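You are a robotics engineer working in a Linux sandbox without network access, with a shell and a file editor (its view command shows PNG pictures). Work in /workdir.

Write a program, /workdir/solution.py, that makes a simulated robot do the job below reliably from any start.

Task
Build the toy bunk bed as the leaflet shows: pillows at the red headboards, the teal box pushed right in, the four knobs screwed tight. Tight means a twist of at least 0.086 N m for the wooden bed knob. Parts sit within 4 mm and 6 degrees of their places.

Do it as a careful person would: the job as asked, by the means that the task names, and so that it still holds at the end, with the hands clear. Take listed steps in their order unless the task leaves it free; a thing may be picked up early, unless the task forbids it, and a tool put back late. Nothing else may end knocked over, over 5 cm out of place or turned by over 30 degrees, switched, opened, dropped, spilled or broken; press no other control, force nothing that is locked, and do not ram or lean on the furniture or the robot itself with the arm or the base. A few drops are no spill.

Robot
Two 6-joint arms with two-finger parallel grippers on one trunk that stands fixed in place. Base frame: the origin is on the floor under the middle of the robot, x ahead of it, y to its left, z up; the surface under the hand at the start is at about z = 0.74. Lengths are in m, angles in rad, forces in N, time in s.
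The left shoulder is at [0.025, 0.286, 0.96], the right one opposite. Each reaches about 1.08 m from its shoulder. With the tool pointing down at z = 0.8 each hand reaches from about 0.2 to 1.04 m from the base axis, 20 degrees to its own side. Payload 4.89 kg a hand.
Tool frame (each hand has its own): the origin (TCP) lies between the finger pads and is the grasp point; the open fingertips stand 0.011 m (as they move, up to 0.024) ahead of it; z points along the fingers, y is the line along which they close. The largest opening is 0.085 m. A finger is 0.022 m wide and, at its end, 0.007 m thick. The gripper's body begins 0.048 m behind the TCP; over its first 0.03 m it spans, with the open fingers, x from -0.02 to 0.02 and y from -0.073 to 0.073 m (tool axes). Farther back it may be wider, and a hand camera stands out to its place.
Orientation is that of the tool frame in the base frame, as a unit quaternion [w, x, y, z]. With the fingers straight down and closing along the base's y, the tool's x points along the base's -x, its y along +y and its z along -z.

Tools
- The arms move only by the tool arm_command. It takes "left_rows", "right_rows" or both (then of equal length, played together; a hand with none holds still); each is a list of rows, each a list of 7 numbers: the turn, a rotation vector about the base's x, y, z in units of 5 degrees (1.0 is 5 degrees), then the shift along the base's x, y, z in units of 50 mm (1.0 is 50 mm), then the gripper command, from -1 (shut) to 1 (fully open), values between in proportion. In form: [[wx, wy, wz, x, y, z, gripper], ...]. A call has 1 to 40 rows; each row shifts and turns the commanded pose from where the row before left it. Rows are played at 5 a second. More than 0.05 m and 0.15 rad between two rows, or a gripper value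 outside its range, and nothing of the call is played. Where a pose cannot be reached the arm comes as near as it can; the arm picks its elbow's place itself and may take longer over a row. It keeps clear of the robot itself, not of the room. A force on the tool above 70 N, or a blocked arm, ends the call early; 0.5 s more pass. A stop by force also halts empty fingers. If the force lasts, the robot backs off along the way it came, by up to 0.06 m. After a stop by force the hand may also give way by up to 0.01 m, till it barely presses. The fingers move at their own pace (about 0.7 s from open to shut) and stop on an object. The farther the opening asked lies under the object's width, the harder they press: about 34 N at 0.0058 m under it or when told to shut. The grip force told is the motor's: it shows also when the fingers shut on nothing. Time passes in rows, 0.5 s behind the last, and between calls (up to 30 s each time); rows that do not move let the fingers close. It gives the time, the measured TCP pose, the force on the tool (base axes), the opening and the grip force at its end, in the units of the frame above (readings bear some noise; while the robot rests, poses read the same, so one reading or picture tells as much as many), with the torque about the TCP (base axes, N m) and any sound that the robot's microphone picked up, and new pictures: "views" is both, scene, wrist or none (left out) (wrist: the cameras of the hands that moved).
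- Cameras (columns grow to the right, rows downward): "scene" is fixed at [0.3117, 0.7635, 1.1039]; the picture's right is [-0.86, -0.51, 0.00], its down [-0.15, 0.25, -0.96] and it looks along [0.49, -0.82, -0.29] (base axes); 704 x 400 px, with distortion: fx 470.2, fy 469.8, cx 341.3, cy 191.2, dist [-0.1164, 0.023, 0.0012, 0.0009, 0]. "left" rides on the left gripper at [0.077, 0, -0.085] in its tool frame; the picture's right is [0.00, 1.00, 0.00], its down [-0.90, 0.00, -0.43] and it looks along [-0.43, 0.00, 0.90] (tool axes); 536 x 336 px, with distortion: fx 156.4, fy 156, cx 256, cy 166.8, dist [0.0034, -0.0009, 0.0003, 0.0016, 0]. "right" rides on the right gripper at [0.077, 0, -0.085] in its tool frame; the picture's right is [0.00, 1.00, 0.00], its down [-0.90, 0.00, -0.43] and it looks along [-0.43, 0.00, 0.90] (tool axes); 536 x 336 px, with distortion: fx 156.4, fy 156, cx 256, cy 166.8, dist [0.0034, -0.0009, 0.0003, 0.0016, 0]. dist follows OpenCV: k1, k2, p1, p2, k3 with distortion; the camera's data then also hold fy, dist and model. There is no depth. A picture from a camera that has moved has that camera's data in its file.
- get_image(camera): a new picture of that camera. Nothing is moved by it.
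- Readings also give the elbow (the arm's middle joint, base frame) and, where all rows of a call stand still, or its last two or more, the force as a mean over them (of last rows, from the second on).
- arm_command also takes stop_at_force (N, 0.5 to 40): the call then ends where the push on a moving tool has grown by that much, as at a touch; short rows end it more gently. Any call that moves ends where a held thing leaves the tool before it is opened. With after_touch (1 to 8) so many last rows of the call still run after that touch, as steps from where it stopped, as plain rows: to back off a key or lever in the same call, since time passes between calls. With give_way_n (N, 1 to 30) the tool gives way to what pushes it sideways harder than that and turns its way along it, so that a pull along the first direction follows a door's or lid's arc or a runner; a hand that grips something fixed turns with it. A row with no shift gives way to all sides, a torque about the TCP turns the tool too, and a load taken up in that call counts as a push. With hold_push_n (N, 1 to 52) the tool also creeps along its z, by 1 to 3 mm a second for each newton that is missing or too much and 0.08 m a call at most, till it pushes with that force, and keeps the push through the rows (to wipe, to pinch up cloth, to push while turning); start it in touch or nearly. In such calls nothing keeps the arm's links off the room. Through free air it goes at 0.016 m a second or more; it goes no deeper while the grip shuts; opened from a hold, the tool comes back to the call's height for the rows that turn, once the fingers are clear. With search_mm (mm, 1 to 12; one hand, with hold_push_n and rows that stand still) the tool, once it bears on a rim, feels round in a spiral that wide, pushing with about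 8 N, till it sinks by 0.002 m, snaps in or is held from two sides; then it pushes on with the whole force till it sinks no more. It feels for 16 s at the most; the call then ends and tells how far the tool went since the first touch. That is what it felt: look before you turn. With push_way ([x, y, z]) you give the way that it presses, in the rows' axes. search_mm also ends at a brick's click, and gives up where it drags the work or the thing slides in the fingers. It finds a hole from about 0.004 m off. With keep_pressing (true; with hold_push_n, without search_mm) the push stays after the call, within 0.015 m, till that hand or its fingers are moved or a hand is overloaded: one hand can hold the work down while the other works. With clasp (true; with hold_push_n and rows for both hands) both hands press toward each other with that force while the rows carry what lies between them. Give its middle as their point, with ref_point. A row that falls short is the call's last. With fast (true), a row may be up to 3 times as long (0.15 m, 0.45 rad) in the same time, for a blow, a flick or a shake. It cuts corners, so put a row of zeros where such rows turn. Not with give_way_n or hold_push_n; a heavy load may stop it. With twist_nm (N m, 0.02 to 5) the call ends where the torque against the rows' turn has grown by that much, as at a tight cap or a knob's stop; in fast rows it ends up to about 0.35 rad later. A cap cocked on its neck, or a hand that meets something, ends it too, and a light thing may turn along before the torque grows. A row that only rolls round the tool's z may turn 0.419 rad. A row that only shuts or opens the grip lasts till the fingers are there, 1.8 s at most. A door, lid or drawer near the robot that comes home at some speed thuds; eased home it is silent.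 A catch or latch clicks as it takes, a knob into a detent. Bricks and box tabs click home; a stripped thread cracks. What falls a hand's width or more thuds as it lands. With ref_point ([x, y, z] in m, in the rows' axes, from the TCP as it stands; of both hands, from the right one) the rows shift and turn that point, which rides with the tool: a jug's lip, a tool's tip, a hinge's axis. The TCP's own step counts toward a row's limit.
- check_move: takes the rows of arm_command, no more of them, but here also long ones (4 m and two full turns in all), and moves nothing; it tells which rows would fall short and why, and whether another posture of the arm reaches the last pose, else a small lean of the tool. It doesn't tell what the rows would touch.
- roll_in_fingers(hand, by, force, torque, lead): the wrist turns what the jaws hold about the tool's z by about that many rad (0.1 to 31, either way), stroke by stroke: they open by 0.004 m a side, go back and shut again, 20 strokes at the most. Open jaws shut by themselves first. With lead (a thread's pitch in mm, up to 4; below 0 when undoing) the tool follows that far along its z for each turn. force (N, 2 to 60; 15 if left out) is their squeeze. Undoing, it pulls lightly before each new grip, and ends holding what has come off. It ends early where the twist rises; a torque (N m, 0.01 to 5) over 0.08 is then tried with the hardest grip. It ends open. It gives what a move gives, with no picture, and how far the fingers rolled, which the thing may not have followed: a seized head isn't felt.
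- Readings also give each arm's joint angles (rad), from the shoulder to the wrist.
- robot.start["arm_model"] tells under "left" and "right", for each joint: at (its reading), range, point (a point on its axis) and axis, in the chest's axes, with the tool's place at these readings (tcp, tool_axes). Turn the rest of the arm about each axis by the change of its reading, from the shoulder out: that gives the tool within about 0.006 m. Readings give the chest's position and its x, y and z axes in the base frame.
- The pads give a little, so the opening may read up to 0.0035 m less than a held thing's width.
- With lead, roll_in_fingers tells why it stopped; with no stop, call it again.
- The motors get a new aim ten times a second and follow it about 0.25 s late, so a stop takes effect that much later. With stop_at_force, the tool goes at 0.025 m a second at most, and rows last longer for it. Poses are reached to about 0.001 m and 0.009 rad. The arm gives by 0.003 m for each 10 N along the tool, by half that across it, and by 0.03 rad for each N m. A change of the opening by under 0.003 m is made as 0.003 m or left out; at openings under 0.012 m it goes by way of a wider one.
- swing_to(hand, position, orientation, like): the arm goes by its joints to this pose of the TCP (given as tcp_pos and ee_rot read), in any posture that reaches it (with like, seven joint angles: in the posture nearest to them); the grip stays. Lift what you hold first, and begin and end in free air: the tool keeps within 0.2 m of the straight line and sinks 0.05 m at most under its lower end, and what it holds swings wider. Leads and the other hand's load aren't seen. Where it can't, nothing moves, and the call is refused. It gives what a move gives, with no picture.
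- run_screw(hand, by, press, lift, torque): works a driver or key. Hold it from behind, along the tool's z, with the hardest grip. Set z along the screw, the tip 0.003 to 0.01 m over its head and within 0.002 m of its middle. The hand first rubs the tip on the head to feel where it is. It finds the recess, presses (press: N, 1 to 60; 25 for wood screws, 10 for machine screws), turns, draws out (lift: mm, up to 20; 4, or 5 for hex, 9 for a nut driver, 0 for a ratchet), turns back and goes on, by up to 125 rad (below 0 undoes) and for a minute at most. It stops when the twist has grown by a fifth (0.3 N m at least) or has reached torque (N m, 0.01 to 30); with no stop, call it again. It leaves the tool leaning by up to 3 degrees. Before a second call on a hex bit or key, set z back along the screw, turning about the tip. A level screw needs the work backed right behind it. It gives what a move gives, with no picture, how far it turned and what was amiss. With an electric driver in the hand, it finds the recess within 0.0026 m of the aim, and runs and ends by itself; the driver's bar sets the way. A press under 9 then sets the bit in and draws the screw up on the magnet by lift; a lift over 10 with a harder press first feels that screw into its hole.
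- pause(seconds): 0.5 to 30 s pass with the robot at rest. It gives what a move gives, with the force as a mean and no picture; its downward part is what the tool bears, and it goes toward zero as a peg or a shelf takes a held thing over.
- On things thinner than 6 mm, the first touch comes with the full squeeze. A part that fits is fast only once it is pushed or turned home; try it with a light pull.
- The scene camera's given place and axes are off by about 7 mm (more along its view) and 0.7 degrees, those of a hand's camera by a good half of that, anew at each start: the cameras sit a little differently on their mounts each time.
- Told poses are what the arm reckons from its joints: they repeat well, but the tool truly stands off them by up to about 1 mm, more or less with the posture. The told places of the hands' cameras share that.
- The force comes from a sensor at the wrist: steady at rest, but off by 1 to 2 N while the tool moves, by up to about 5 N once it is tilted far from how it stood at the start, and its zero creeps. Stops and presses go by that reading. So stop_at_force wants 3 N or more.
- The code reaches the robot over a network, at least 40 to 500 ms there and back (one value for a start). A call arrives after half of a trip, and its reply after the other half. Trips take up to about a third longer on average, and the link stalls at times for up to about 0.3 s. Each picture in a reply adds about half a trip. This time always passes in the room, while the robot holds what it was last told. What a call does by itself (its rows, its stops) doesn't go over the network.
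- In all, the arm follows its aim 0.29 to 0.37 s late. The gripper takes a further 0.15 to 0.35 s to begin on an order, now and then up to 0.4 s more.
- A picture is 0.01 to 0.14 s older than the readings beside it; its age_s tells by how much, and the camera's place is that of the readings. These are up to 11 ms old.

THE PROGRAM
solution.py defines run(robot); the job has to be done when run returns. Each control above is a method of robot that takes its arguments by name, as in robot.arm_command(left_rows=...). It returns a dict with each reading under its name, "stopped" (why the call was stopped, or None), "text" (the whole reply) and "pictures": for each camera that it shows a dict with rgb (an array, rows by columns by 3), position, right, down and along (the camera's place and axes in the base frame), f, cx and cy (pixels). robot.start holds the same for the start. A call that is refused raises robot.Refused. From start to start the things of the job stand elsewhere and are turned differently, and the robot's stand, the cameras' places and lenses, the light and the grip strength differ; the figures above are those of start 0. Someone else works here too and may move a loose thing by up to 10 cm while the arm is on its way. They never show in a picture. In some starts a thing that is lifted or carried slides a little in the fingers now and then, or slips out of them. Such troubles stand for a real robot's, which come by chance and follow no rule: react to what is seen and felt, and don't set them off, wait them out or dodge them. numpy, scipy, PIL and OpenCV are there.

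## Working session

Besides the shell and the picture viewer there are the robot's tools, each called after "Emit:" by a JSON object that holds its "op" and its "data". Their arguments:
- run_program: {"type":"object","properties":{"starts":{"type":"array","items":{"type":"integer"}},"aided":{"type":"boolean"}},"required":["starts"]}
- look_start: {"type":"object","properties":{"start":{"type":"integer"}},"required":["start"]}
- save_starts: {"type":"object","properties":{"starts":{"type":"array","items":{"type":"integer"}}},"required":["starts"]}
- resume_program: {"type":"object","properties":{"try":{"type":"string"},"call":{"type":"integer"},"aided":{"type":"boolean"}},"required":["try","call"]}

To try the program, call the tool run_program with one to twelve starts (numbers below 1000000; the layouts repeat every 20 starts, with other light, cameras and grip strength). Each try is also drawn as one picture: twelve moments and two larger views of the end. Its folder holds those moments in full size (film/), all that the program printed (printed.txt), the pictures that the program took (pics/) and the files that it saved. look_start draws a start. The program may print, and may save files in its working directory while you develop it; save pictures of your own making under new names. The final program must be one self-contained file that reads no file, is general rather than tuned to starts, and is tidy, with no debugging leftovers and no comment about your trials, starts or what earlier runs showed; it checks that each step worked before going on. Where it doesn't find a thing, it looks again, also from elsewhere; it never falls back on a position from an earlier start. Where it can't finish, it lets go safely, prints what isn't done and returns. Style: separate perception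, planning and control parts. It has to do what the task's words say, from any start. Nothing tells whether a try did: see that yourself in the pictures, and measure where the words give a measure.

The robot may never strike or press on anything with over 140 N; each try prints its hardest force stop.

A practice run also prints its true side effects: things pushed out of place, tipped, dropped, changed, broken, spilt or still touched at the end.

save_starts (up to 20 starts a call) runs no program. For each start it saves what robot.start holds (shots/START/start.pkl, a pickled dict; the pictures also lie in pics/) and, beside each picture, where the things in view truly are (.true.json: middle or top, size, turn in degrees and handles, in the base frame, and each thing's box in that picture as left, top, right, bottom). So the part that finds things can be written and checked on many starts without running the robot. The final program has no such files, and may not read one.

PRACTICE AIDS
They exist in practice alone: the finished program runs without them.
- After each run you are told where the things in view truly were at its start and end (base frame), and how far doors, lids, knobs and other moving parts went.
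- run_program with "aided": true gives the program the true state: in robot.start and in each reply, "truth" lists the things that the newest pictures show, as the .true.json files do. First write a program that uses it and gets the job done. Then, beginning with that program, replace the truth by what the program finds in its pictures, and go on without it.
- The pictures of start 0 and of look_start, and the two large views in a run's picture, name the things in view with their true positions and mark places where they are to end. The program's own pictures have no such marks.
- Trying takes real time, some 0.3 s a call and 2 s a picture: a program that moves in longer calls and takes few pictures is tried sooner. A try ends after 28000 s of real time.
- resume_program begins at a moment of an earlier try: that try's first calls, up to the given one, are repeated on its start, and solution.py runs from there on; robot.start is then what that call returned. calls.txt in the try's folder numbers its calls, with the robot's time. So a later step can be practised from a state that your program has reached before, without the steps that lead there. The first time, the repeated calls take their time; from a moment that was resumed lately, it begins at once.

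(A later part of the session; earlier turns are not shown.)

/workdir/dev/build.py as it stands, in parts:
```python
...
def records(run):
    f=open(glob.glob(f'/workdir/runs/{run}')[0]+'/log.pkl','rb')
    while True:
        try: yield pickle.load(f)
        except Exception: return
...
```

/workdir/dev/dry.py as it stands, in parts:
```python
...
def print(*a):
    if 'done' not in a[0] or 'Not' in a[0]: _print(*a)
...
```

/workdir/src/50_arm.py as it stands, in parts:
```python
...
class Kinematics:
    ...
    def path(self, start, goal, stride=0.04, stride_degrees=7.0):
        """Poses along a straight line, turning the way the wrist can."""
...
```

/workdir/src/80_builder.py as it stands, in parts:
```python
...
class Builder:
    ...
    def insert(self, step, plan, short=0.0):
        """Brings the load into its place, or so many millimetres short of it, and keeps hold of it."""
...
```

```bash
cd /workdir && cat dev/hooks.py dev/build.py dev/dry.py dev/load.py dev/log.py dev/tw.py dev/sub.py; ls runs | tail -12; ls runs/020_start31 | head; tail -30 runs/020_start31/printed.txt
```

```text
# ---- dev hooks ----
import pickle, time, traceback
np.set_printoptions(precision=1, suppress=True, linewidth=200)
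TRUE_NAMES = {"lower bunk": "lower toy", "upper bunk": "upper toy", "blue mattress": "blue", "yellow mattress": "yellow", "post": "bed post",
              "long rail": "long", "short rail": "short", "ladder": "ladder", "teal box": "bed box", "knob": "bed knob", "plain board": "plain", "drilled board": "drilled"}
class Spy:
    def __init__(s, robot):
        s.r, s.Refused, s.n, s.clock, s.truth, s.log = robot, robot.Refused, 0, 0, {}, open("log.pkl", "wb")
        s.start = robot.start
    def note(s, *a): pickle.dump(a, s.log); s.log.flush()
    def say(s, *a): s.note("say", " ".join(map(str, (f"[{s.n} {s.clock:.0f}s]",) + a)))
    def get_image(s, camera):
        r = s.r.get_image(camera=camera); s.n += 1; p = r["pictures"][camera]; p["n"] = s.n; s.truth[s.n] = r.get("truth") or []
        s.note("pic", s.n, camera, {k: v for k, v in p.items() if k != "rgb"}, r.get("truth")); return r
    def arm_command(s, **k):
        s.n += 1; r = s.r.arm_command(**k); s.clock = r["clock"]; s.last = {a: b for a, b in r.items() if a != "pictures"}
        s.note("call", s.n, k, s.last)
        ex = [l for l in r["text"].split("\n") if not l.startswith(("left_", "right_", "chest", "clock", "left joints", "right joints", "stops so far"))]
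        h = [x for x in ("left", "right") if x + "_rows" in k][-1]; o = {a: b for a, b in k.items() if "rows" not in a}
        s.say("   >", h[0], len(k[h + "_rows"]), *o.values(), np.array(r[h + "_tcp_pos"]) * 1000, "F", np.array(r[h + "_force"]), "T", r[h + "_wrist_torque"][2], "o", round(r[h + "_opening"] * 1000, 1),
              " | ".join(ex).replace("the force on the tool changed by as much as was asked", "FORCE").split("; the commanded")[0][:200])
        return r
_view_init = View.__init__
def _vi(s, picture, *a): _view_init(s, picture, *a); s.n = picture["n"]
View.__init__ = _vi
def spy_on(b, spy):
    def state(): return [(t.kind.name, t.pose, t.base and b.scene.things.index(t.base)) for t in b.scene.things]
    def error(t, views):
        c = [x for v in views for x in spy.truth.get(v.n, []) if TRUE_NAMES[t.kind.name] in x["name"]]
        if not c: return ""
        x = min(c, key=lambda x: norm(x["centre"] - t.middle)); m = 360 / t.kind.turns
        return f"err {(t.middle - x['centre']) * 1000} yaw {(yaw_of(t.pose) - x.get('yaw', 0) + m / 2) % m - m / 2:.1f} truetilt {x.get('tilt')}"
    depth = [0]
    def watch(name):
        f = getattr(b.finder, name)
        def g(t, views, *a, **k):
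            p0, t0 = t.pose, time.process_time(); depth[0] += 1
            try: r = f(t, views, *a, **k)
            finally: depth[0] -= 1
            if depth[0] == 0:
                spy.note("fit", spy.n, name, b.scene.things.index(t), [v.n for v in views], state(), p0, [h.camera.correction for h in b.arms.hands], [(h.opening, h.pose) for h in b.arms.hands])
                spy.say(name, t.kind.name, r, f"like {b.finder.likeness(t, views[:4]):.2f} moved", t.kind.misfit(t.pose, p0), f"tilt {tilt_of(t.pose):.1f}", error(t, views), f"{time.process_time() - t0:.1f}s")
            return r
        setattr(b.finder, name, g)
    for n in ("locate", "follow_load", "align", "follow_drawer", "strayed"): watch(n)
    pick, carry, confirm = b.pick, b.carry_out, b.confirm
    def _pick(t, plan):
        spy.say("PICK", t.kind.name, plan.hand.side, "at", plan.hand.kinematics.solve(t.pose @ plan.grasp.tool).angles, "to", plan.hand.kinematics.solve(plan.goal @ plan.grasp.tool).angles, "tool", plan.grasp.tool[:3, 3] * 1000, "open", plan.opening)
        return pick(t, plan)
    def _carry(step, t):
        spy.say("STEP", step.name)
        spy.note("step", spy.n, step.name, dict(things=state(), votes=b.scene.table_votes.astype(np.uint8), cams=[(h.camera.correction, h.camera.table_colour, h.asked_opening, h.home) for h in b.arms.hands],
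                 done=[(s.name, b.scene.things.index(x)) for s, x in b.done.items()], start={**{k: v for k, v in spy.start.items() if k not in ("pictures", "truth")}, **getattr(spy, "last", {})}))
        try: return carry(step, t)
        except Trouble as e: spy.say("TROUBLE", e); raise
    b.pick, b.carry_out = _pick, _carry
RESUME = None
_run, _binit = run, Builder.__init__
def _bi(b, spy):
    _binit(b, spy); spy_on(b, spy)
    if RESUME:
        kinds = {k.name: k for k in [*KIT, RACK, PLAIN_BOARD]}
        b.scene.things += [Thing(kinds[n], p) for n, p, _ in RESUME["things"]]
        for t, (_, _, base) in zip(b.scene.things, RESUME["things"]): t.base = None if base is None else b.scene.things[base]
        b.scene.table_votes += RESUME["votes"]; b.scene.note_table([]); b.finder.calibrated = True
        for h, c in zip(b.arms.hands, RESUME["cams"]): h.camera.correction, h.camera.table_colour, h.asked_opening, h.home = c
        b.done = {next(s for s in LEAFLET if s.name == n): b.scene.things[i] for n, i in RESUME["done"]}
        b.take_stock = lambda: None
    EXTRA(b, spy)
def EXTRA(b, spy): pass
Builder.__init__ = _bi
def run(robot):
    spy = Spy(robot); t0 = time.time()
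    if RESUME: spy.start, spy.n = RESUME["start"], RESUME["n"]
    _run(spy)
    print(f"sim {spy.clock:.0f} s, cpu {time.process_time():.0f} s, calls {spy.n}")
"""build.py final | dev [extra.py] | resume RUN STEPNAME[#k] [extra.py]"""
import sys,glob,pickle,base64,zlib
def records(run):
    f=open(glob.glob(f'/workdir/runs/{run}')[0]+'/log.pkl','rb')
    while True:
        try: yield pickle.load(f)
        except Exception: return
if __name__=='__main__':
    text='\n\n\n'.join(open(f).read().strip('\n') for f in sorted(glob.glob('/workdir/src/*.py')))+'\n'
    mode=sys.argv[1]
    if mode!='final': text+=open('/workdir/dev/hooks.py').read()
    if mode=='resume':
        name,_,k=sys.argv[3].partition('#')
        r=[r for r in records(sys.argv[2]) if r[0]=='step' and r[2]==name][int(k or 0)]; r[3]['n']=r[1]
        text+=f'import base64,zlib\nRESUME=pickle.loads(zlib.decompress(base64.b64decode({base64.b64encode(zlib.compress(pickle.dumps(r[3])))!r})))\n'
        print('resume at call',r[1])
    if sys.argv[-1].endswith('.py') and len(sys.argv)>2: text+=open(sys.argv[-1]).read()
    open('/workdir/solution.py','w').write(text); compile(text,'s','exec')
exec(open('/workdir/dev/load.py').read())
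np.set_printoptions(precision=0)
class Fake:
    class Refused(Exception): pass
    def __init__(s):
        s.start=pickle.load(open('/workdir/shots/0/start.pkl','rb')); s.st=dict(s.start); s.rows=0
    def arm_command(s,**k):
        for i,h in enumerate(('left','right')):
            P=qpose(s.st,h); hand=s.b.arms.hands[i]
            for r in k.get(h+'_rows',[]):
                w,d=np.radians(np.array(r[:3])*5),np.array(r[3:6])*0.05
                assert norm(d)<=0.05 and (norm(w)<=0.15 or (norm(w)<0.419 and abs(unit(w)@P[:3,2])>0.999)),(r,norm(d),norm(w))
                P=frame(P[:3,3]+d,(spin(w)@P)[:3,:3]); o=(r[6]+1)*0.0425; s.rows+=1
                if not hand.kinematics.reaches(P): s.bad+=1
                s.st[h+'_opening']=o if o>0 else s.width/1000
            x,y,z,w=Rotation.from_matrix(P[:3,:3]).as_quat(); s.st[h+'_ee_rot']=[w,x,y,z]; s.st[h+'_tcp_pos']=P[:3,3]
            if 'twist_nm' in k and h+'_rows' in k: s.strokes+=1
            s.st[h+'_wrist_torque']=[0,0,0.2 if s.strokes>3 else 0]
        L=[hd.kinematics.limb(qpose(s.st,hd.side)) for hd in s.b.arms.hands]; s.gap=min(s.gap,norm(L[0][:,None]-L[1],axis=2).min())
        s.st['stopped']=None; return s.st
def make(n):
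    r=Fake(); b=r.b=Builder(r); th,b.scene.table_votes,b.scene.unknown=pickle.load(open(f'/workdir/dev/scene{n}.pkl','rb'))
    kinds={k.name:k for k in [*KIT,RACK,PLAIN_BOARD]}; b.scene.things+=[Thing(kinds[k],p) for k,p in th]
    b.take_stock=lambda:None; b.arms.look=lambda *a:[]
    for f in('locate','follow_load','align','follow_drawer'): setattr(b.finder,f,lambda *a,**k:True)
    b.finder.likeness=lambda *a:1; r.bad=r.strokes=0; r.gap=1; r.width=0
    pick,carry=b.pick,b.carry_out
    def _pick(t,plan):
        r.width=plan.grasp.width; r.strokes=0; A=lambda P:plan.hand.kinematics.solve(P@plan.grasp.tool).angles[1:].round().astype(int).tolist()
        r.txt+=f' {plan.hand.side[0]}{A(t.pose)}>{A(plan.goal)} t{(plan.grasp.tool[:3,3]*1000).round().astype(int).tolist()} +{plan.opening-plan.grasp.width:.0f}'.replace(', ',','); return pick(t,plan)
    def _carry(step,t):
        r.txt=''; r.bad=0; r.gap=1; t0=time.time()
        try: carry(step,t)
        finally: _print(n,step.name,r.txt,f'bad {r.bad}'*bool(r.bad),f'gap {r.gap:.2f}'*bool(r.gap<0.17),f'{time.time()-t0:.0f}s'*(time.time()-t0>3))
    b.pick,b.carry_out=_pick,_carry
    return b
_print=print
def print(*a):
    if 'done' not in a[0] or 'Not' in a[0]: _print(*a)
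if __name__=='__main__':
  for n in sys.argv[1:]:
    b=make(n); b.build(); _print(n,'site',b.scene.the(LOWER_BUNK).pose[:2,3]*1000,'rows',b.arms.robot.rows)
import glob,pickle,time,sys,os
for _f in sorted(f[9:] for f in glob.glob('/workdir/src/*.py')):
    exec(compile(open('/workdir/'+_f).read(),_f,'exec'))
np.set_printoptions(precision=3,suppress=True,linewidth=170)
def qpose(st,h):
    q=st[h+'_ee_rot']; return frame(st[h+'_tcp_pos'],Rotation.from_quat([*q[1:],q[0]]).as_matrix())
def loadlog(run):
    cams={'left':Camera(),'right':Camera()}; V={}
    for l in pickle.load(open(f'/workdir/runs/{run}/log.pkl','rb')):
        v=View(l['pic'],cams[l['hand']],[(gripper_shape(round(l['st'][h+'_opening']*1000)),qpose(l['st'],h)) for h in cams]); v.st=l['st']; v.truth=l['truth']; v.name=l['name']; v.hand=l['hand']; V[l['name']]=v
    return V,cams
def truthpose(t,shape):
    return frame(t['centre'])@turn(Z,t['yaw'])@frame(-shape.middle)
def overlay(view,shape,pose,sc=4,others=(),pad=12,found=True,size=None):
    o=outline(shape,pose,view,others)
    px=view.project(transform(pose,shape.corners)); lo=np.clip(px.min(0)-pad,0,view.size-2).astype(int); hi=np.clip(px.max(0)+pad,lo+2,view.size).astype(int)
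    if size: sc=min(size[0]/(hi-lo)[0],size[1]/(hi-lo)[1],8)
    im=cv2.resize(view.rgb[lo[1]:hi[1],lo[0]:hi[0],::-1].astype(np.uint8),None,fx=sc,fy=sc,interpolation=cv2.INTER_CUBIC)
    P=lambda p:tuple(np.round(((p-lo+0.5)*sc-0.5)*16).astype(int))
    for p,a,_ in zip(*o.drawn(pose,view)): cv2.line(im,P(p-a*.5),P(p+a*.5),(255,0,255),1,cv2.LINE_AA,4)
    cv2.putText(im,getattr(view,'name',''),(3,12),0,0.4,(0,0,255),1)
    return im
def sheet(ims,path,width=1500):
    rows=[[]]
    for m in ims:
        if sum(k.shape[1] for k in rows[-1])+m.shape[1]>width and rows[-1]: rows.append([])
        rows[-1].append(m)
    rows=[np.hstack([cv2.copyMakeBorder(m,0,max(k.shape[0] for k in r)-m.shape[0],0,2,0) for m in r]) for r in rows]
    W=max(r.shape[1] for r in rows)
    cv2.imwrite(path,np.vstack([cv2.copyMakeBorder(r,0,2,0,W-r.shape[1],0) for r in rows]))
import signal; signal.signal(signal.SIGPIPE,signal.SIG_DFL)
import sys; sys.path.insert(0,'/workdir/dev')
from build import records
lo,hi=(int(sys.argv[2]),int(sys.argv[3])) if len(sys.argv)>3 else (0,1e9)
for r in records(sys.argv[1]):
    if r[0]=='say' and lo<=int(r[1][1:].split()[0])<=hi: print(' '.join(r[1].split()).replace('[ ','[').replace(' ]',']'))
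exec(open('/workdir/dev/load.py').read()); sys.path.insert(0,'/workdir/dev')
from build import records
for run in sys.argv[1:]:
  on=False; prev={}
  for r in records(run):
    if r[0]=='step':
        if on: print(run[-7:],round(tot),' '.join(out)[-int(os.environ.get('W',260)):])
        on='knob' in r[2]; out=[]; tot=0
    if r[0]!='call': continue
    _,n,k,st=r; h='right' if 'right_rows' in k else 'left'; R=np.array(k[h+'_rows']); j=np.degrees(st[h+'_joint angles'][-1])
    if on and R[0,6]==-1 and R[:,2].sum()<-0.5 and abs(R[:,3:6].sum(0)).max()<0.1:
        d=abs(j-prev[h]); tot+=d; T=round(st[h+'_wrist_torque'][2]*100)
        out.append(f"({d:.0f}{'!'*bool(st['stopped'])}){T}" if len(R)>2 or d>5.5 else str(T))
    prev[h]=j
def sub(p,*pairs):
    import glob
    p=glob.glob('/workdir/src/'+p+'*')[0] if p[0].isdigit() else '/workdir/'+p; s=open(p).read()
    for a,b in zip(pairs[::2],pairs[1::2]):
        assert s.count(a)==1,(p,a,s.count(a)); s=s.replace(a,b)
    open(p,'w').write(s)
019_start22
019_start23
019_start24
019_start25
019_start26
019_start27
019_start28
019_start29
020_start30
020_start31
020_start32
020_start33
calls.txt
film
film.png
log.pkl
pics
printed.txt
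solution.py
lower bunk: done
teal box: done
blue mattress: done
back head post: done
back foot post: done
front head post: done
front foot post: done
upper bunk: done
back head knob: done
back foot knob: done
front head knob: the knob isn't on its dowel; looking again
front head knob: no hand can take the knob as it lies; looking again
front head knob: no hand can take the knob as it lies; looking again
front head knob: no hand can take the knob as it lies; looking again
front head knob: no hand can take the knob as it lies; looking again
front head knob: the right hand fell short; looking again
Giving up: the front head knob could not be fitted. Not done: front head knob, front foot knob, yellow mattress, long rail, short rail, ladder.
sim 1027 s, cpu 90 s, calls 566
```

View /workdir/start0/pics/000_scene.png

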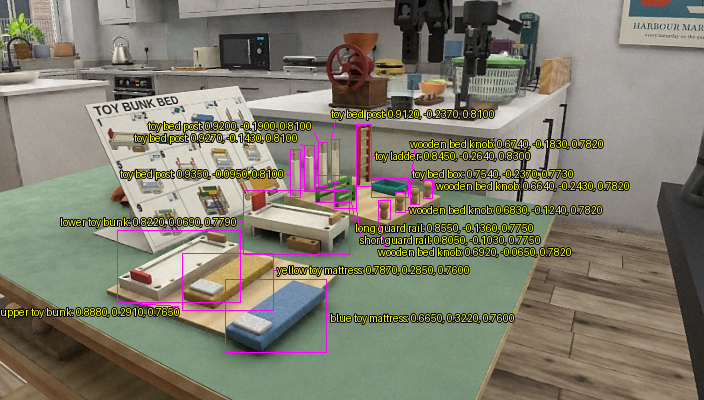

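```bash
cd /workdir && export OMP_NUM_THREADS=1; W=400 python3 dev/tw.py 020_start30 020_start32 020_start33 020_start31
```

```text
start30 2185 (292)3 (310)2 (310)2 (310)2 (310)2 (310)2 (31!)-1 2 2 1 3 2 4 4 3 2 (243)3 (11!)-2 6 8 12 12 15 16
start30 2188 (273)1 (311)2 (310)1 (310)2 (223!)0 2 3 1 2 3 3 2 3 2 (52)3 (301!)0 3 2 3 2 2 3 1 4 3 (286)3 (16!)1 2 5 9 8 12 13 13 17 20
start30 2183 (286)1 (28!)-1 2 3 2 2 3 2 2 3 2 (247)4 (310)3 (311)4 (310)3 (311)2 (289!)-1 3 3 3 3 3 4 6 7 7 6 9 12 14 17
start30 2189 (301)4 (310)3 (240!)-1 2 3 3 3 2 3 3 2 3 (34)3 (232!)0 4 1 2 2 5 3 4 3 3 (41)2 (310)3 (310)2 (291!)-1 2 4 6 5 7 5 7 10 13 13 18 14
start32 2185 (291)2 (310)5 5 5 4 3 4 3 6 7 5 2 4 2 (102!)1 4 3 2 3 3 5 4 5 2 6 4 3 4 (108)3 (101!)4 3 4 4 5 4 5 3 2 5 3 4 7 5 2 5 5 5 4 5 3 4 3 (122)6 5 5 3 4 6 4 5 6 5 4 5 5 6 5 5 4 4 4 (224!)4 4 5 5 6 3 6 5 4 4 5 4 3 6 5 6 5 5 5 6 6 5 3 6 4 6 8 5 5 5 (210)5 4 6 5 5 5 4 5 3 4 5 5 4 6 5 4 5 6 5 5 4 4 6 6 4 4 3 (171!)5 4 6 4 5 4 4 6 6 5 9 8 8 10 10 13 15 17
start32 2181 6 4 5 4 4 7 6 7 5 5 6 4 (7!)4 5 5 6 6 6 6 5 6 6 5 6 6 6 6 7 6 6 5 6 6 7 6 7 7 5 7 7 5 6 (74)5 5 6 4 7 6 6 5 6 5 5 6 8 6 6 8 7 6 6 4 6 5 6 7 6 5 6 6 7 5 (9!)3 5 6 7 6 7 5 8 4 6 5 5 4 6 6 4 5 6 6 7 4 6 6 4 5 7 4 7 4 5 (74)5 8 6 5 6 7 6 5 5 7 5 5 5 6 7 4 5 5 4 5 6 8 6 6 6 7 7 6 7 5 (198)5 6 4 4 6 7 5 4 4 5 6 7 5 5 5 4 5 5 5 5 6 5 6 6 6 4 6 5 5 5 (110!)3 3 4 5 3 7 7 3 6 5 4 4 7 8 8 7 8 9 8 11 12 15 18
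start32 2186  7 9 8 8 7 7 5 6 5 6 6 5 6 6 7 8 6 4 6 5 5 8 (194)5 8 6 5 6 7 6 6 5 6 6 6 6 3 5 4 6 5 6 6 5 6 7 7 6 5 6 6 6 8 (198)6 5 8 8 8 9 8 7 8 7 6 7 7 8 8 8 8 8 6 8 9 8 7 7 8 8 8 5 6 7 (198)7 6 8 7 8 9 7 7 7 7 7 8 9 7 6 7 7 8 6 7 9 7 6 5 8 8 7 8 6 6 (184!)5 7 7 8 6 7 7 9 8 8 7 7 9 7 8 8 8 7 8 6 8 8 7 8 7 4 7 8 7 9 (206)8 7 7 8 9 7 6 7 7 7 8 9 7 8 7 9 6 8 7 8 8 7 6 7 7 7 7 7 6 8 (192!)3 10 8 10 9 11 12 15 14
start32 2176  7 10 8 8 10 9 8 9 7 6 8 7 8 8 8 9 8 7 7 9 9 8 7 (194)7 6 8 9 8 9 9 8 8 8 7 9 9 8 8 8 9 5 8 8 7 8 9 9 8 8 9 9 7 7 (194)8 6 7 8 8 8 10 8 8 8 8 8 8 8 6 9 9 7 8 5 8 6 9 6 7 6 8 8 7 9 (194)8 8 7 8 7 9 9 8 8 7 8 8 10 7 7 7 8 9 8 7 8 11 8 8 5 9 9 9 7 9 (195)10 7 8 10 8 8 8 9 6 9 8 7 9 9 7 8 10 9 9 8 7 8 9 7 7 9 8 9 7 7 (194)7 10 8 7 7 7 8 8 8 8 7 9 9 7 6 8 8 7 7 8 6 7 8 4 6 5 6 8 7 11 (199)7 12 13 16 19
start33 2193 (298)2 (310)2 (51!)-1 1 0 1 0 1 1 1 0 1 (222)1 (170!)-2 0 0 1 1 1 0 0 2 0 (104)0 (136!)-1 -1 2 1 1 1 0 2 1 1 (138)0 (310)1 (310!)-2 5 4 6 7 10 12 13 16 19
start33 2199 (279)2 (310)1 (310)1 (310)0 (310)1 (310)0 (310)3 (8!)-5 0 4 3 4 6 4 6 7 8 11 12 16 16
start33 2188 (294)1 (310)1 (310)0 (267!)-1 0 0 1 1 0 0 -1 1 1 (310)1 (310)0 (252!)-1 0 0 0 1 0 2 1 1 0 (35!)-4 1 3 6 8 11 14 15
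start33 2194 (276)-1 (310)1 (310)0 (270!)-1 1 0 1 0 0 1 1 1 -2 (310)1 (311)0 (310)0 (34!)-5 5 8 10 10 13 14 15
start31 2192 (300)1 (205!)0 2 1 2 3 3 1 1 2 1 (71)1 (310)1 (310)1 (310)1 (100!)0 1 1 1 0 1 2 2 1 1 (174)0 (261!)2 1 1 -1 2 2 1 1 2 1 (25!)-5 8 8 9 12 16 16
start31 2191 (281)3 (311)2 (310)1 (292!)1 1 2 1 1 2 2 3 2 2 (294)3 (144!)-1 2 1 1 2 2 1 1 2 2 (130)1 (310)1 (20!)-2 4 7 11 10 13 14 18
start31 299 (101!)1 (198)-2
start31 0 
start31 0 
start31 0 
start31 0 
```

```bash
cd /workdir && python3 dev/log.py 020_start31 | grep -n "STEP" | head -20; python3 dev/log.py 020_start31 | awk '/STEP back foot knob/{f=1} f{print} /TROUBLE/{if(f)exit}' | cut -c1-150 | awk 'NR<45 || NR>105' | head -110
```

```text
8:[19 22s] STEP lower bunk
28:[39 80s] STEP teal box
63:[72 138s] STEP blue mattress
90:[97 177s] STEP back head post
117:[122 223s] STEP back foot post
144:[147 265s] STEP front head post
171:[172 306s] STEP front foot post
200:[199 349s] STEP upper bunk
227:[224 385s] STEP back head knob
332:[328 569s] STEP back foot knob
429:[424 756s] STEP front head knob
486:[468 838s] STEP front head knob
514:[484 866s] STEP front head knob
542:[500 895s] STEP front head knob
570:[516 926s] STEP front head knob
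598:[532 954s] STEP front head knob
[328 569s] STEP back foot knob
[328 569s] PICK knob right at [7.9 -0. -0. 22.4] to [22.4 -0.1 -0.3 6.6] tool [0. 0. 43.8] open 36
[329 578s] > r 33 [479.7 -301.4 960.8] F [0. 0.2 0.2] T 0.02 o 31.5
[330 581s] > l 14 [479.5 188.9 960.4] F [-0.8 -0.1 0.4] T 0.02 o 16.4
[331 585s] > r 17 [663.3 -200.4 876.4] F [0.4 0. 0.7] T 0.01 o 31.5
[332 586s] > r 1 [663.2 -200.5 876.4] F [0.2 -0.3 0.7] T 0.0 o 35.7
[333 586s] locate knob True like 0.68 moved [0.6 0.2] tilt 0.2 err [-0.5 0.5 0.4] yaw 12.3 truetilt 0 0.0s
[334 590s] > r 15 5 [663.2 -201.3 806.7] F [0.2 -0.4 0.8] T 0.01 o 35.7
[335 590s] locate knob True like 0.77 moved [0.5 0.1] tilt 0.1 err [-0.2 0.9 0.4] yaw 12.1 truetilt 0 0.0s
[336 592s] > r 2 5 [663.2 -201.4 806.8] F [-0.2 -0.5 0.8] T 0.02 o 35.7
[337 593s] > r 1 [663.2 -201.4 806.8] F [0.3 -0.3 0.6] T 0.01 o 21.2
[338 594s] > r 1 [663.2 -201.4 806.8] F [0. -0.3 0.8] T 0.02 o 21.2
[339 596s] > r 5 20 [662.8 -201.6 822.] F [0.4 -0.7 -0.1] T -0.02 o 21.2
[340 601s] > r 23 [594.9 -55.9 970.9] F [0.6 -0.2 0.1] T 0.01 o 21.2
[342 601s] locate lower bunk True like 0.62 moved [0.9 0.1] tilt 0.4 err [-0.2 0.3 0.3] yaw 0.2 truetilt 0 0.2s
[342 601s] follow_load knob True like 0.69 moved [0.6 0.5] tilt 0.9 err [-0.6 0.1 0.1] yaw 11.9 truetilt 1 0.1s
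[343 604s] > r 6 5 [594.9 -55.6 946.5] F [0.1 0. 0.9] T 0.02 o 21.2
[345 604s] locate lower bunk True like 0.63 moved [0.2 0.] tilt 0.3 err [-0.1 0.4 0.2] yaw 0.3 truetilt 0 0.2s
[345 604s] follow_load knob True like 0.73 moved [0.2 0.1] tilt 0.1 err [0. 0.3 -0.5] yaw 11.9 truetilt 0 0.1s
[346 605s] > r 2 5 [594.3 -57.1 944.7] F [0.2 0.1 0.5] T 0.01 o 21.2
[347 607s] > r 5 4 [594.8 -55.9 937.4] F [0.6 -0.2 0.] T 0.01 o 21.2
[349 607s] locate lower bunk True like 0.60 moved [0.1 0.1] tilt 0.4 err [-0.4 0.5 0.3] yaw 0.3 truetilt 0 0.2s
[349 607s] follow_load knob True like 0.72 moved [0.1 0.6] tilt 1.1 err [-0.9 -0.2 -0.6] yaw 11.9 truetilt 0 0.1s
[350 619s] > r 36 0.045 [595.4 -57.1 936.8] F [0.1 0.3 -2.7] T 0.03 o 21.2
[351 621s] > r 1 [595.4 -57.1 936.9] F [0.3 -0.2 0.2] T 0.02 o 30.9
[352 624s] > r 15 [595. -57. 937.6] F [0.4 -0.1 0.2] T -0.01 o 30.9
[353 625s] > r 1 [594.7 -56.2 935.5] F [0.8 0.2 0.2] T 0.0 o 30.9
[354 627s] > r 1 [594.6 -56.2 935.5] F [0.8 0. 0.3] T 0.0 o 21.6
[355 628s] > r 1 [594.6 -56.2 935.5] F [0.7 0.3 0.] T 0.01 o 21.6
[356 635s] > r 21 0.045 [594.8 -56.5 934.1] F [0.3 -0.2 3.5] T 0.02 o 21.6
[357 636s] > r 1 [594.8 -56.7 933.4] F [0.3 -0.3 0.4] T 0.0 o 30.9
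[358 640s] > r 15 [594.7 -56.5 933.4] F [0.5 0.2 0.3] T 0.02 o 30.9
[359 641s] > r 1 [595.4 -55.7 934.3] F [-0.4 0. -0.1] T 0.0 o 30.9
[360 642s] > r 1 [595.4 -55.8 934.3] F [0.2 0.1 0.] T 0.0 o 21.6
[361 643s] > r 1 [595.4 -55.8 934.3] F [-0.1 0. 0.2] T 0.0 o 21.6
[362 651s] > r 21 0.045 [595.2 -56. 933.2] F [0.7 -0.5 3.3] T 0.01 o 21.6
[363 653s] > r 1 [595.2 -56. 932.1] F [0.6 -0.2 0.4] T 0.01 o 31.3
[364 656s] > r 15 [595.2 -55.9 932.1] F [0.4 0. 0.2] T 0.01 o 31.3
[365 657s] > r 1 [595.2 -55.9 934.3] F [0.2 -0.1 0.2] T -0.01 o 31.3
[366 659s] > r 1 [595.2 -55.9 934.4] F [0.3 0.1 0.4] T 0.01 o 21.2
[367 660s] > r 1 [595.2 -55.9 934.4] F [0. 0.2 0.2] T 0.0 o 21.2
[368 666s] > r 21 0.045 [595. -56.3 933.2] F [0.5 -0.3 1.1] T 0.01 o 21.2 stopped in row 21 (right hand): the torque grew by the amount asked
[369 667s] > r 2 [595. -56.3 933.2] F [-0.2 -0.5 0.5] T 0.01 o 21.2
[370 668s] > r 2 [595. -56.3 933.2] F [0. -0.1 0.] T 0.02 o 21.2
[431 772s] > r 2 5 [650.9 -259.7 806.5] F [0.5 0.1 0.7] T 0.01 o 35.7
[432 774s] > r 1 [650.9 -259.6 807.3] F [0.6 0.5 2.] T -0.01 o 21.2
[433 775s] > r 1 [650.9 -259.6 807.3] F [1.1 0.3 1.7] T -0.01 o 21.2
[434 777s] > r 5 20 [650.8 -259.6 821.5] F [0.4 -0.2 0.] T -0.01 o 21.2
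[435 783s] > r 27 [529.9 116.3 970.1] F [0.1 -0.8 0.3] T 0.0 o 21.2
[437 783s] locate lower bunk True like 0.61 moved [0.4 0.1] tilt 0.3 err [0.2 -0. 0.3] yaw 0.4 truetilt 0 0.2s
[437 783s] follow_load knob True like 0.45 moved [1.5 4.5] tilt 4.8 err [0.5 -0.7 0.2] yaw 12.8 truetilt 7 1.4s
[438 786s] > r 6 5 [530.2 115.9 945.9] F [0.4 -0.3 0.5] T 0.01 o 21.2
[440 786s] locate lower bunk True like 0.60 moved [0.2 0.1] tilt 0.3 err [0. -0.3 0.5] yaw 0.3 truetilt 0 0.2s
[440 786s] follow_load knob True like 0.41 moved [0.5 1.3] tilt 1.2 err [-0.7 -0.9 -0.1] yaw 14.0 truetilt 8 1.5s
[441 790s] > r 2 5 [530.4 116. 942.5] F [0.5 -0.1 0.9] T 0.02 o 21.2
[442 791s] > r 5 4 [530.9 115.3 939.7] F [0.3 0.2 1.1] T 0.01 o 21.2 stopped in row 5 (right hand): FORCE
[443 792s] > r 3 8 [531.2 115.4 939.6] F [0.1 -0.4 6.7] T 0.02 o 21.2
[445 792s] locate lower bunk True like 0.63 moved [0.3 0.1] tilt 0.3 err [-0.1 -0.1 0.5] yaw 0.2 truetilt 0 0.2s
[445 792s] follow_load knob True like 0.40 moved [0.2 0.1] tilt 0.2 err [-0.2 -0.3 -0.5] yaw 14.0 truetilt 9 1.4s
[446 799s] > r 38 0.045 [528.7 114.5 939.5] F [0.5 0. 1.9] T 0.01 o 20.8 stopped in row 15 (right hand): the torque grew by the amount asked
[447 802s] > r 14 0.045 [529. 114.3 939.7] F [0.4 0.6 0.5] T -0.02 o 20.8
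[448 804s] > r 1 [529. 114.2 939.6] F [0.6 0.5 0.3] T -0.03 o 31.5 heard: thud
[449 807s] > r 15 [529.1 114. 939.2] F [0.4 0. 0.1] T -0.02 o 31.5
[450 808s] > r 1 [529.3 116. 939.2] F [0.5 -0.4 0.2] T -0.01 o 31.5
[451 810s] > r 1 [529.4 116. 939.1] F [0.7 -0.4 0.1] T -0.01 o 0.0
[451 810s] TROUBLE the knob isn't on its dowel
```

```bash
cd /workdir && python3 dev/log.py 020_start31 424 436 | cut -c1-170; python3 dev/log.py 020_start31 395 424 | cut -c1-150; python3 - <<'E'
import sys; sys.path.insert(0,'/workdir/dev')
from build import records
for r in records('020_start31'):
    if r[0]=='call' and r[1]==448: print({k:(v if k!='text' else v) for k,v in r[3].items() if k!='truth'})
    if r[0]=='pic' and r[1]==436: print([t for t in r[4] if 'knob' in t['name']])
E
```

```text
[424 756s] locate lower bunk True like 0.62 moved [0.1 0.] tilt 0.3 err [0.7 0.3 0.2] yaw 0.3 truetilt 0 0.2s
[424 756s] align knob None like 0.66 moved [0.7 0.4] tilt 0.4 err [-0.8 0.5 0.2] yaw 5.8 truetilt 0 0.1s
[424 756s] STEP front head knob
[424 756s] PICK knob right at [2.6 -0. 0. 27.1] to [38. -0. -0.2 -9.] tool [-0. 0. 43.8] open 36
[425 761s] > l 16 [415.9 360.9 960.5] F [-0.5 -1.6 -0.3] T 0.05 o 16.4
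[426 766s] > r 20 [650.1 -260.1 876.8] F [0.9 -0.2 0.3] T 0.01 o 31.5
[427 767s] > r 1 [650. -260.1 876.9] F [0.6 -0.1 0.1] T 0.01 o 35.7
[428 767s] locate knob True like 0.73 moved [0.5 0.1] tilt 0.1 err [-0.3 1.1 0.4] yaw 11.6 truetilt 0 0.0s
[429 771s] > r 16 5 [650. -260.3 805.9] F [0.3 0. 0.3] T 0.01 o 35.7
[430 771s] locate knob True like 0.69 moved [0.2 0.2] tilt 0.2 err [-0.4 1.3 0.3] yaw 11.4 truetilt 0 0.0s
[431 772s] > r 2 5 [650.9 -259.7 806.5] F [0.5 0.1 0.7] T 0.01 o 35.7
[432 774s] > r 1 [650.9 -259.6 807.3] F [0.6 0.5 2.] T -0.01 o 21.2
[433 775s] > r 1 [650.9 -259.6 807.3] F [1.1 0.3 1.7] T -0.01 o 21.2
[434 777s] > r 5 20 [650.8 -259.6 821.5] F [0.4 -0.2 0.] T -0.01 o 21.2
[435 783s] > r 27 [529.9 116.3 970.1] F [0.1 -0.8 0.3] T 0.0 o 21.2
[395 710s] > r 2 [595.8 -56.5 931.1] F [0.1 -0.2 0.3] T 0.01 o 21.6
[396 711s] > r 2 [595.8 -56.5 931.1] F [-0.1 0.2 0.6] T 0.01 o 21.6
[397 712s] > r 2 [595.8 -56.5 931.1] F [0.1 -0.3 0.1] T 0.02 o 21.6
[398 714s] > r 2 [595.7 -56.5 931.1] F [0.3 0.2 0.2] T 0.02 o 21.6
[399 716s] > r 9 0.045 [595.7 -56.1 930.7] F [0. 0.1 0.4] T 0.01 o 21.6
[400 718s] > r 1 [595.7 -56.1 930.7] F [0. 0.2 0.6] T 0.01 o 31.3
[401 722s] > r 15 [595.7 -56. 930.8] F [0. -0.2 0.4] T 0.0 o 31.3
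[402 723s] > r 1 [594.8 -56.8 929.7] F [0.7 -0.4 0.] T 0.0 o 31.3
[403 724s] > r 1 [595.4 -56.4 929.9] F [0.3 0.3 0.1] T 0.0 o 21.2
[404 725s] > r 1 [595.4 -56.4 929.9] F [0.4 0.1 0.2] T 0.0 o 21.2
[405 734s] > r 21 0.045 [595.3 -56.3 928.7] F [0.6 -1. 3.3] T 0.01 o 21.2
[406 736s] > r 1 [595.3 -56.1 927.7] F [0.4 -0.3 0.9] T 0.01 o 30.9
[407 739s] > r 15 [595.2 -56. 927.7] F [0.3 -0.2 0.] T 0.01 o 30.9
[408 740s] > r 1 [595. -56.1 929.1] F [0.1 0.2 0.] T 0.0 o 30.9
[409 742s] > r 1 [595.1 -56.1 929.1] F [0.3 -0.1 0.2] T 0.0 o 21.6
[410 742s] > r 1 [595.1 -56.1 929.1] F [0.4 0.1 0.] T 0.0 o 21.6
[411 744s] > r 21 0.045 [595. -56.2 929.] F [0.8 -0.5 0.] T -0.02 o 21.6 stopped in row 4 (right hand): the torque grew by the amount asked
[412 745s] > r 2 [594.9 -56.3 929.] F [0.4 -0.5 0.1] T 0.04 o 21.6
[413 746s] > r 2 [594.9 -56.3 929.] F [0.5 -0.1 0.] T 0.07 o 21.6
[414 747s] > r 2 [594.9 -56.2 929.] F [0.6 0.1 0.2] T 0.11 o 21.6
[415 748s] > r 2 [595. -56.2 929.] F [0.4 -0.1 0.5] T 0.1 o 21.6
[416 750s] > r 2 [595. -56.2 929.] F [1.1 0.1 0.2] T 0.13 o 21.6
[417 751s] > r 2 [595. -56.1 929.] F [0.5 0. 0.1] T 0.14 o 21.2
[418 752s] > r 2 [594.9 -56.1 929.] F [0.5 0.1 0.1] T 0.18 o 21.2
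[419 753s] > r 1 [594.9 -56.1 928.9] F [0.2 -0.2 0.2] T 0.0 o 31.5
[420 756s] > r 11 10 [595. -56.2 974.4] F [0.6 0.4 -0.5] T -0.01 o 31.5
[422 756s] locate lower bunk True like 0.61 moved [0.2 0.] tilt 0.3 err [0.8 0.3 0.2] yaw 0.3 truetilt 0 0.2s
[424 756s] locate lower bunk True like 0.62 moved [0.1 0.] tilt 0.3 err [0.7 0.3 0.2] yaw 0.3 truetilt 0 0.2s
[424 756s] align knob None like 0.66 moved [0.7 0.4] tilt 0.4 err [-0.8 0.5 0.2] yaw 5.8 truetilt 0 0.1s
[424 756s] STEP front head knob
[424 756s] PICK knob right at [2.6 -0. 0. 27.1] to [38. -0. -0.2 -9.] tool [-0. 0. 43.8] open 36
[{'name': 'wooden bed knob', 'centre': [0.598, 0.115, 0.905], 'size': [0.022, 0.022, 0.039], 'yaw': 67.0, 'tilt': 0, 'foot_top_z': [0.886, 0.925]}, {'name': 'wooden bed knob', 'centre': [0.596, -0.057, 0.905], 'size': [0.022, 0.022, 0.039], 'yaw': -7.0, 'tilt': 0, 'foot_top_z': [0.886, 0.925]}, {'name': 'wooden bed knob', 'centre': [0.531, 0.117, 0.946], 'size': [0.022, 0.022, 0.039], 'yaw': 46.0, 'tilt': 7, 'foot_top_z': [0.925, 0.968]}, {'name': 'wooden bed knob', 'centre': [0.639, -0.32, 0.782], 'size': [0.022, 0.022, 0.039], 'yaw': -102.0, 'tilt': 0, 'foot_top_z': [0.763, 0.802]}]
{'stopped': None, 'text': "clock: 803.5\nleft_tcp_pos: [0.4159, 0.3608, 0.9605]\nleft_ee_rot: [0.035, -0.213, 0.964, -0.153]\nleft_force: [-0.5, -1.8, 0.1]\nleft_mean force: [-0.62, -1.72, -0.14]\nleft_wrist_torque: [0.27, -0.11, 0.07]\nleft_opening: 0.0164\nleft_grasp_force: 0.0\nleft_joint angles: [-0.454, -0.391, 0.0, 2.388, 1.991, 1.255, -0.019]\nleft_elbow: [-0.082, 0.3433, 1.353]\nright_tcp_pos: [0.529, 0.1142, 0.9396]\nright_ee_rot: [0.027, 0.857, 0.513, -0.043]\nright_force: [0.6, 0.5, 0.3]\nright_mean force: [0.38, 0.2, 0.4]\nright_wrist_torque: [-0.06, 0.11, -0.03]\nright_opening: 0.0315\nright_grasp_force: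 0.0\nright_joint angles: [0.675, 0.623, 0.0, 1.246, 1.777, 1.611, 2.738]\nright_elbow: [0.249, -0.2592, 1.305]\nright joints allow a turn about the tool's z of: [0.175, -5.76]\nchest position: [-0.0, -0.0001, 0.9602]\nchest axes: [[1.0, 0.0, 0.0], [0.0, 1.0, 0.0], [0.0, 0.0, 1.0]]\nheard: thud", 'clock': 803.5, 'left_tcp_pos': [0.4159, 0.3608, 0.9605], 'left_ee_rot': [0.035, -0.213, 0.964, -0.153], 'left_force': [-0.5, -1.8, 0.1], 'left_mean force': [-0.62, -1.72, -0.14], 'left_wrist_torque': [0.27, -0.11, 0.07], 'left_opening': 0.0164, 'left_grasp_force': 0.0, 'left_joint angles': [-0.454, -0.391, 0.0, 2.388, 1.991, 1.255, -0.019], 'left_elbow': [-0.082, 0.3433, 1.353], 'right_tcp_pos': [0.529, 0.1142, 0.9396], 'right_ee_rot': [0.027, 0.857, 0.513, -0.043], 'right_force': [0.6, 0.5, 0.3], 'right_mean force': [0.38, 0.2, 0.4], 'right_wrist_torque': [-0.06, 0.11, -0.03], 'right_opening': 0.0315, 'right_grasp_force': 0.0, 'right_joint angles': [0.675, 0.623, 0.0, 1.246, 1.777, 1.611, 2.738], 'right_elbow': [0.249, -0.2592, 1.305], "right joints allow a turn about the tool's z of": [0.175, -5.76], 'chest position': [-0.0, -0.0001, 0.9602], 'chest axes': [[1.0, 0.0, 0.0], [0.0, 1.0, 0.0], [0.0, 0.0, 1.0]], 'heard': 'thud'}
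```

```bash
cd /workdir && for s in 30 31 32 33; do python3 dev/log.py 020_start$s | awk '/STEP/{printf "\n%s %s %s: ", $4,$5,$6} /follow_load/{for(i=1;i<=NF;i++){if($i=="moved")printf "%s %s ", $(i+1),$(i+2); if($i=="truetilt") printf "t%s; ", $(i+1)}}' | cut -c1-110; done
```

```text
lower bunk : [1.5 0.6] t0; 
teal box : [1.9 1.1] t0; [0.4 0.2] t1; 
blue mattress : 
blue mattress : [0.8 0.4] t1; [0.4 0.1] t1; [0.4 0.1] t1; 
back head post: [1.9 0.4] t1; [0.2 0.1] t0; [0.4 0.2] t0; 
back foot post: [1.1 0.7] t1; [0.6 0.1] t0; [0.6 0.5] t0; 
front head post: [0.7 1.2] t1; [0.6 1.8] t1; [0.4 1.6] t3; [0.4 0.2] t3; [0.2 0.1] t1; [0.2 0.2] t0; 
front foot post: [0.4 0.8] t1; [0.4 0.] t0; [0.4 0.6] t0; 
upper bunk : [1.4 0.4] t0; [0.4 0.2] t0; [0.4 0.1] t0; 
back head knob: [0.9 0.9] t1; [0.3 1.] t2; [0.5 0.8] t1; 
back foot knob: [1.5 0.8] t0; [0.1 0.1] t1; [0.4 1.9] t0; 
front head knob: [1.4 1.1] t1; [0.6 0.3] t2; [0.5 0.7] t1; 
front foot knob: [0.4 0.1] t0; [0.4 0.4] t0; [0.1 0.9] t0; 
yellow mattress : [0.8 0.2] t1; [0.2 0.1] t1; [0.4 0.1] t0; 
long rail : [0.4 0.8] t1; [0.5 0.2] t1; [0.5 0.3] t1; 
short rail : [4.7 0.5] t0; [0.5 0.1] t0; [0.1 0.4] t0; 
ladder  : [0.9 0.7] t1; [0.3 0.2] t1; [0.1 0.1] t1; 

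lower bunk : [1.2 1.] t1; 
teal box : [1.2 1.3] t0; [1.2 0.2] t1; 
blue mattress : [1.4 0.5] t1; [1.2 1.2] t1; [1.2 0.7] t0; 
back head post: [0.8 0.4] t1; [0.5 0.6] t1; [0.6 0.3] t1; 
back foot post: [1.5 0.7] t1; [1.8 0.3] t1; [0.2 0.1] t1; 
front head post: [1. 1.1] t1; [0.6 0.2] t1; [1.7 0.8] t0; 
front foot post: [0.3 1.2] t0; [0.3 0.2] t1; [0.6 0.4] t0; 
upper bunk : [0.9 0.7] t0; [0.3 0.1] t0; [0.5 0.1] t0; 
back head knob: [0.9 0.8] t2; [0.4 0.5] t2; [0.3 0.1] t0; 
back foot knob: [0.6 0.5] t1; [0.2 0.1] t0; [0.1 0.6] t0; 
front head knob: [1.5 4.5] t7; [0.5 1.3] t8; [0.2 0.1] t9; 
front head knob: 
front head knob: 
front head knob: 
front head knob: 
front head knob: 

lower bunk : [0.7 0.3] t1; 
teal box : [1.5 0.4] t1; [0.5 0.2] t2; 
blue mattress : [1.8 0.6] t1; [1. 0.3] t0; [0.4 0.3] t0; 
back head post: [1.3 0.5] t1; [0.2 0.3] t0; [0.2 0.1] t0; 
back foot post: [1.3 0.5] t0; [0.4 0.1] t0; [0.7 0.2] t0; 
front head post: [0.9 0.7] t1; [0.5 0.1] t0; [0.4 0.3] t0; 
front foot post: [0.4 0.3] t1; [0.3 0.3] t0; [0.5 1.] t0; 
upper bunk : [0.6 0.3] t0; [0.1 0.1] t0; [0.3 0.3] t0; 
back head knob: [0.7 0.9] t1; [0.4 0.1] t1; [0.4 0.5] t1; 
back foot knob: [0.4 0.2] t0; [0.4 0.4] t0; [0.3 0.1] t0; 
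front head knob: [1.3 0.1] t1; [0.3 0.1] t1; [0.8 2.2] t0; 
front foot knob: [0.9 0.5] t1; [0.2 0.1] t1; [0.7 0.9] t0; 
yellow mattress : [1. 0.7] t1; [0.3 0.1] t1; [0.7 0.4] t0; 
long rail : [0.4 1.3] t2; [1.1 0.2] t0; [0.3 0.2] t0; 
short rail : [2.6 0.4] t0; [0.4 0.2] t0; [0.4 0.5] t0; 
ladder  : [0.6 0.2] t1; [0.3 0.3] t1; [0.7 0.6] t0; 

lower bunk : [1.2 0.6] t1; 
teal box : [0.6 0.8] t0; [0.3 0.] t1; 
blue mattress : [0.6 0.3] t1; [0.4 0.4] t1; [0.2 0.2] t0; 
back head post: [1.6 0.3] t1; [0.2 0.2] t1; [0.2 0.2] t0; 
back foot post: [0.7 0.7] t1; [0.4 0.3] t1; [0.2 0.2] t1; 
front head post: [1.5 0.7] t1; [0.4 0.2] t0; [0.3 0.5] t0; 
front foot post: [0.3 0.2] t0; [0.6 0.2] t0; [0.2 0.1] t0; 
upper bunk : [0.8 0.5] t0; [0.5 0.1] t0; [0.2 0.2] t0; 
back head knob: [1.6 0.3] t0; [0.4 0.9] t0; [0.3 0.7] t0; 
back foot knob: [1.8 0.6] t1; [0.3 0.3] t1; [0.8 0.1] t1; 
front head knob: [2. 0.2] t1; [0.4 0.1] t0; [0.2 1.4] t0; 
front foot knob: [2.4 1.1] t2; [0.3 0.4] t2; [0.6 2.] t0; 
yellow mattress : [0.7 0.2] t0; [0.4 0.2] t0; [0.3 0.1] t0; 
long rail : [1.4 0.7] t1; [0.5 0.4] t1; [0.2 0.1] t1; 
short rail : [1.1 0.7] t1; [0.2 0.3] t0; [0.4 0.1] t1; 
ladder  : [1.4 0.7] t2; [0.2 0.1] t0; [0.2 0.1] t1; 
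```

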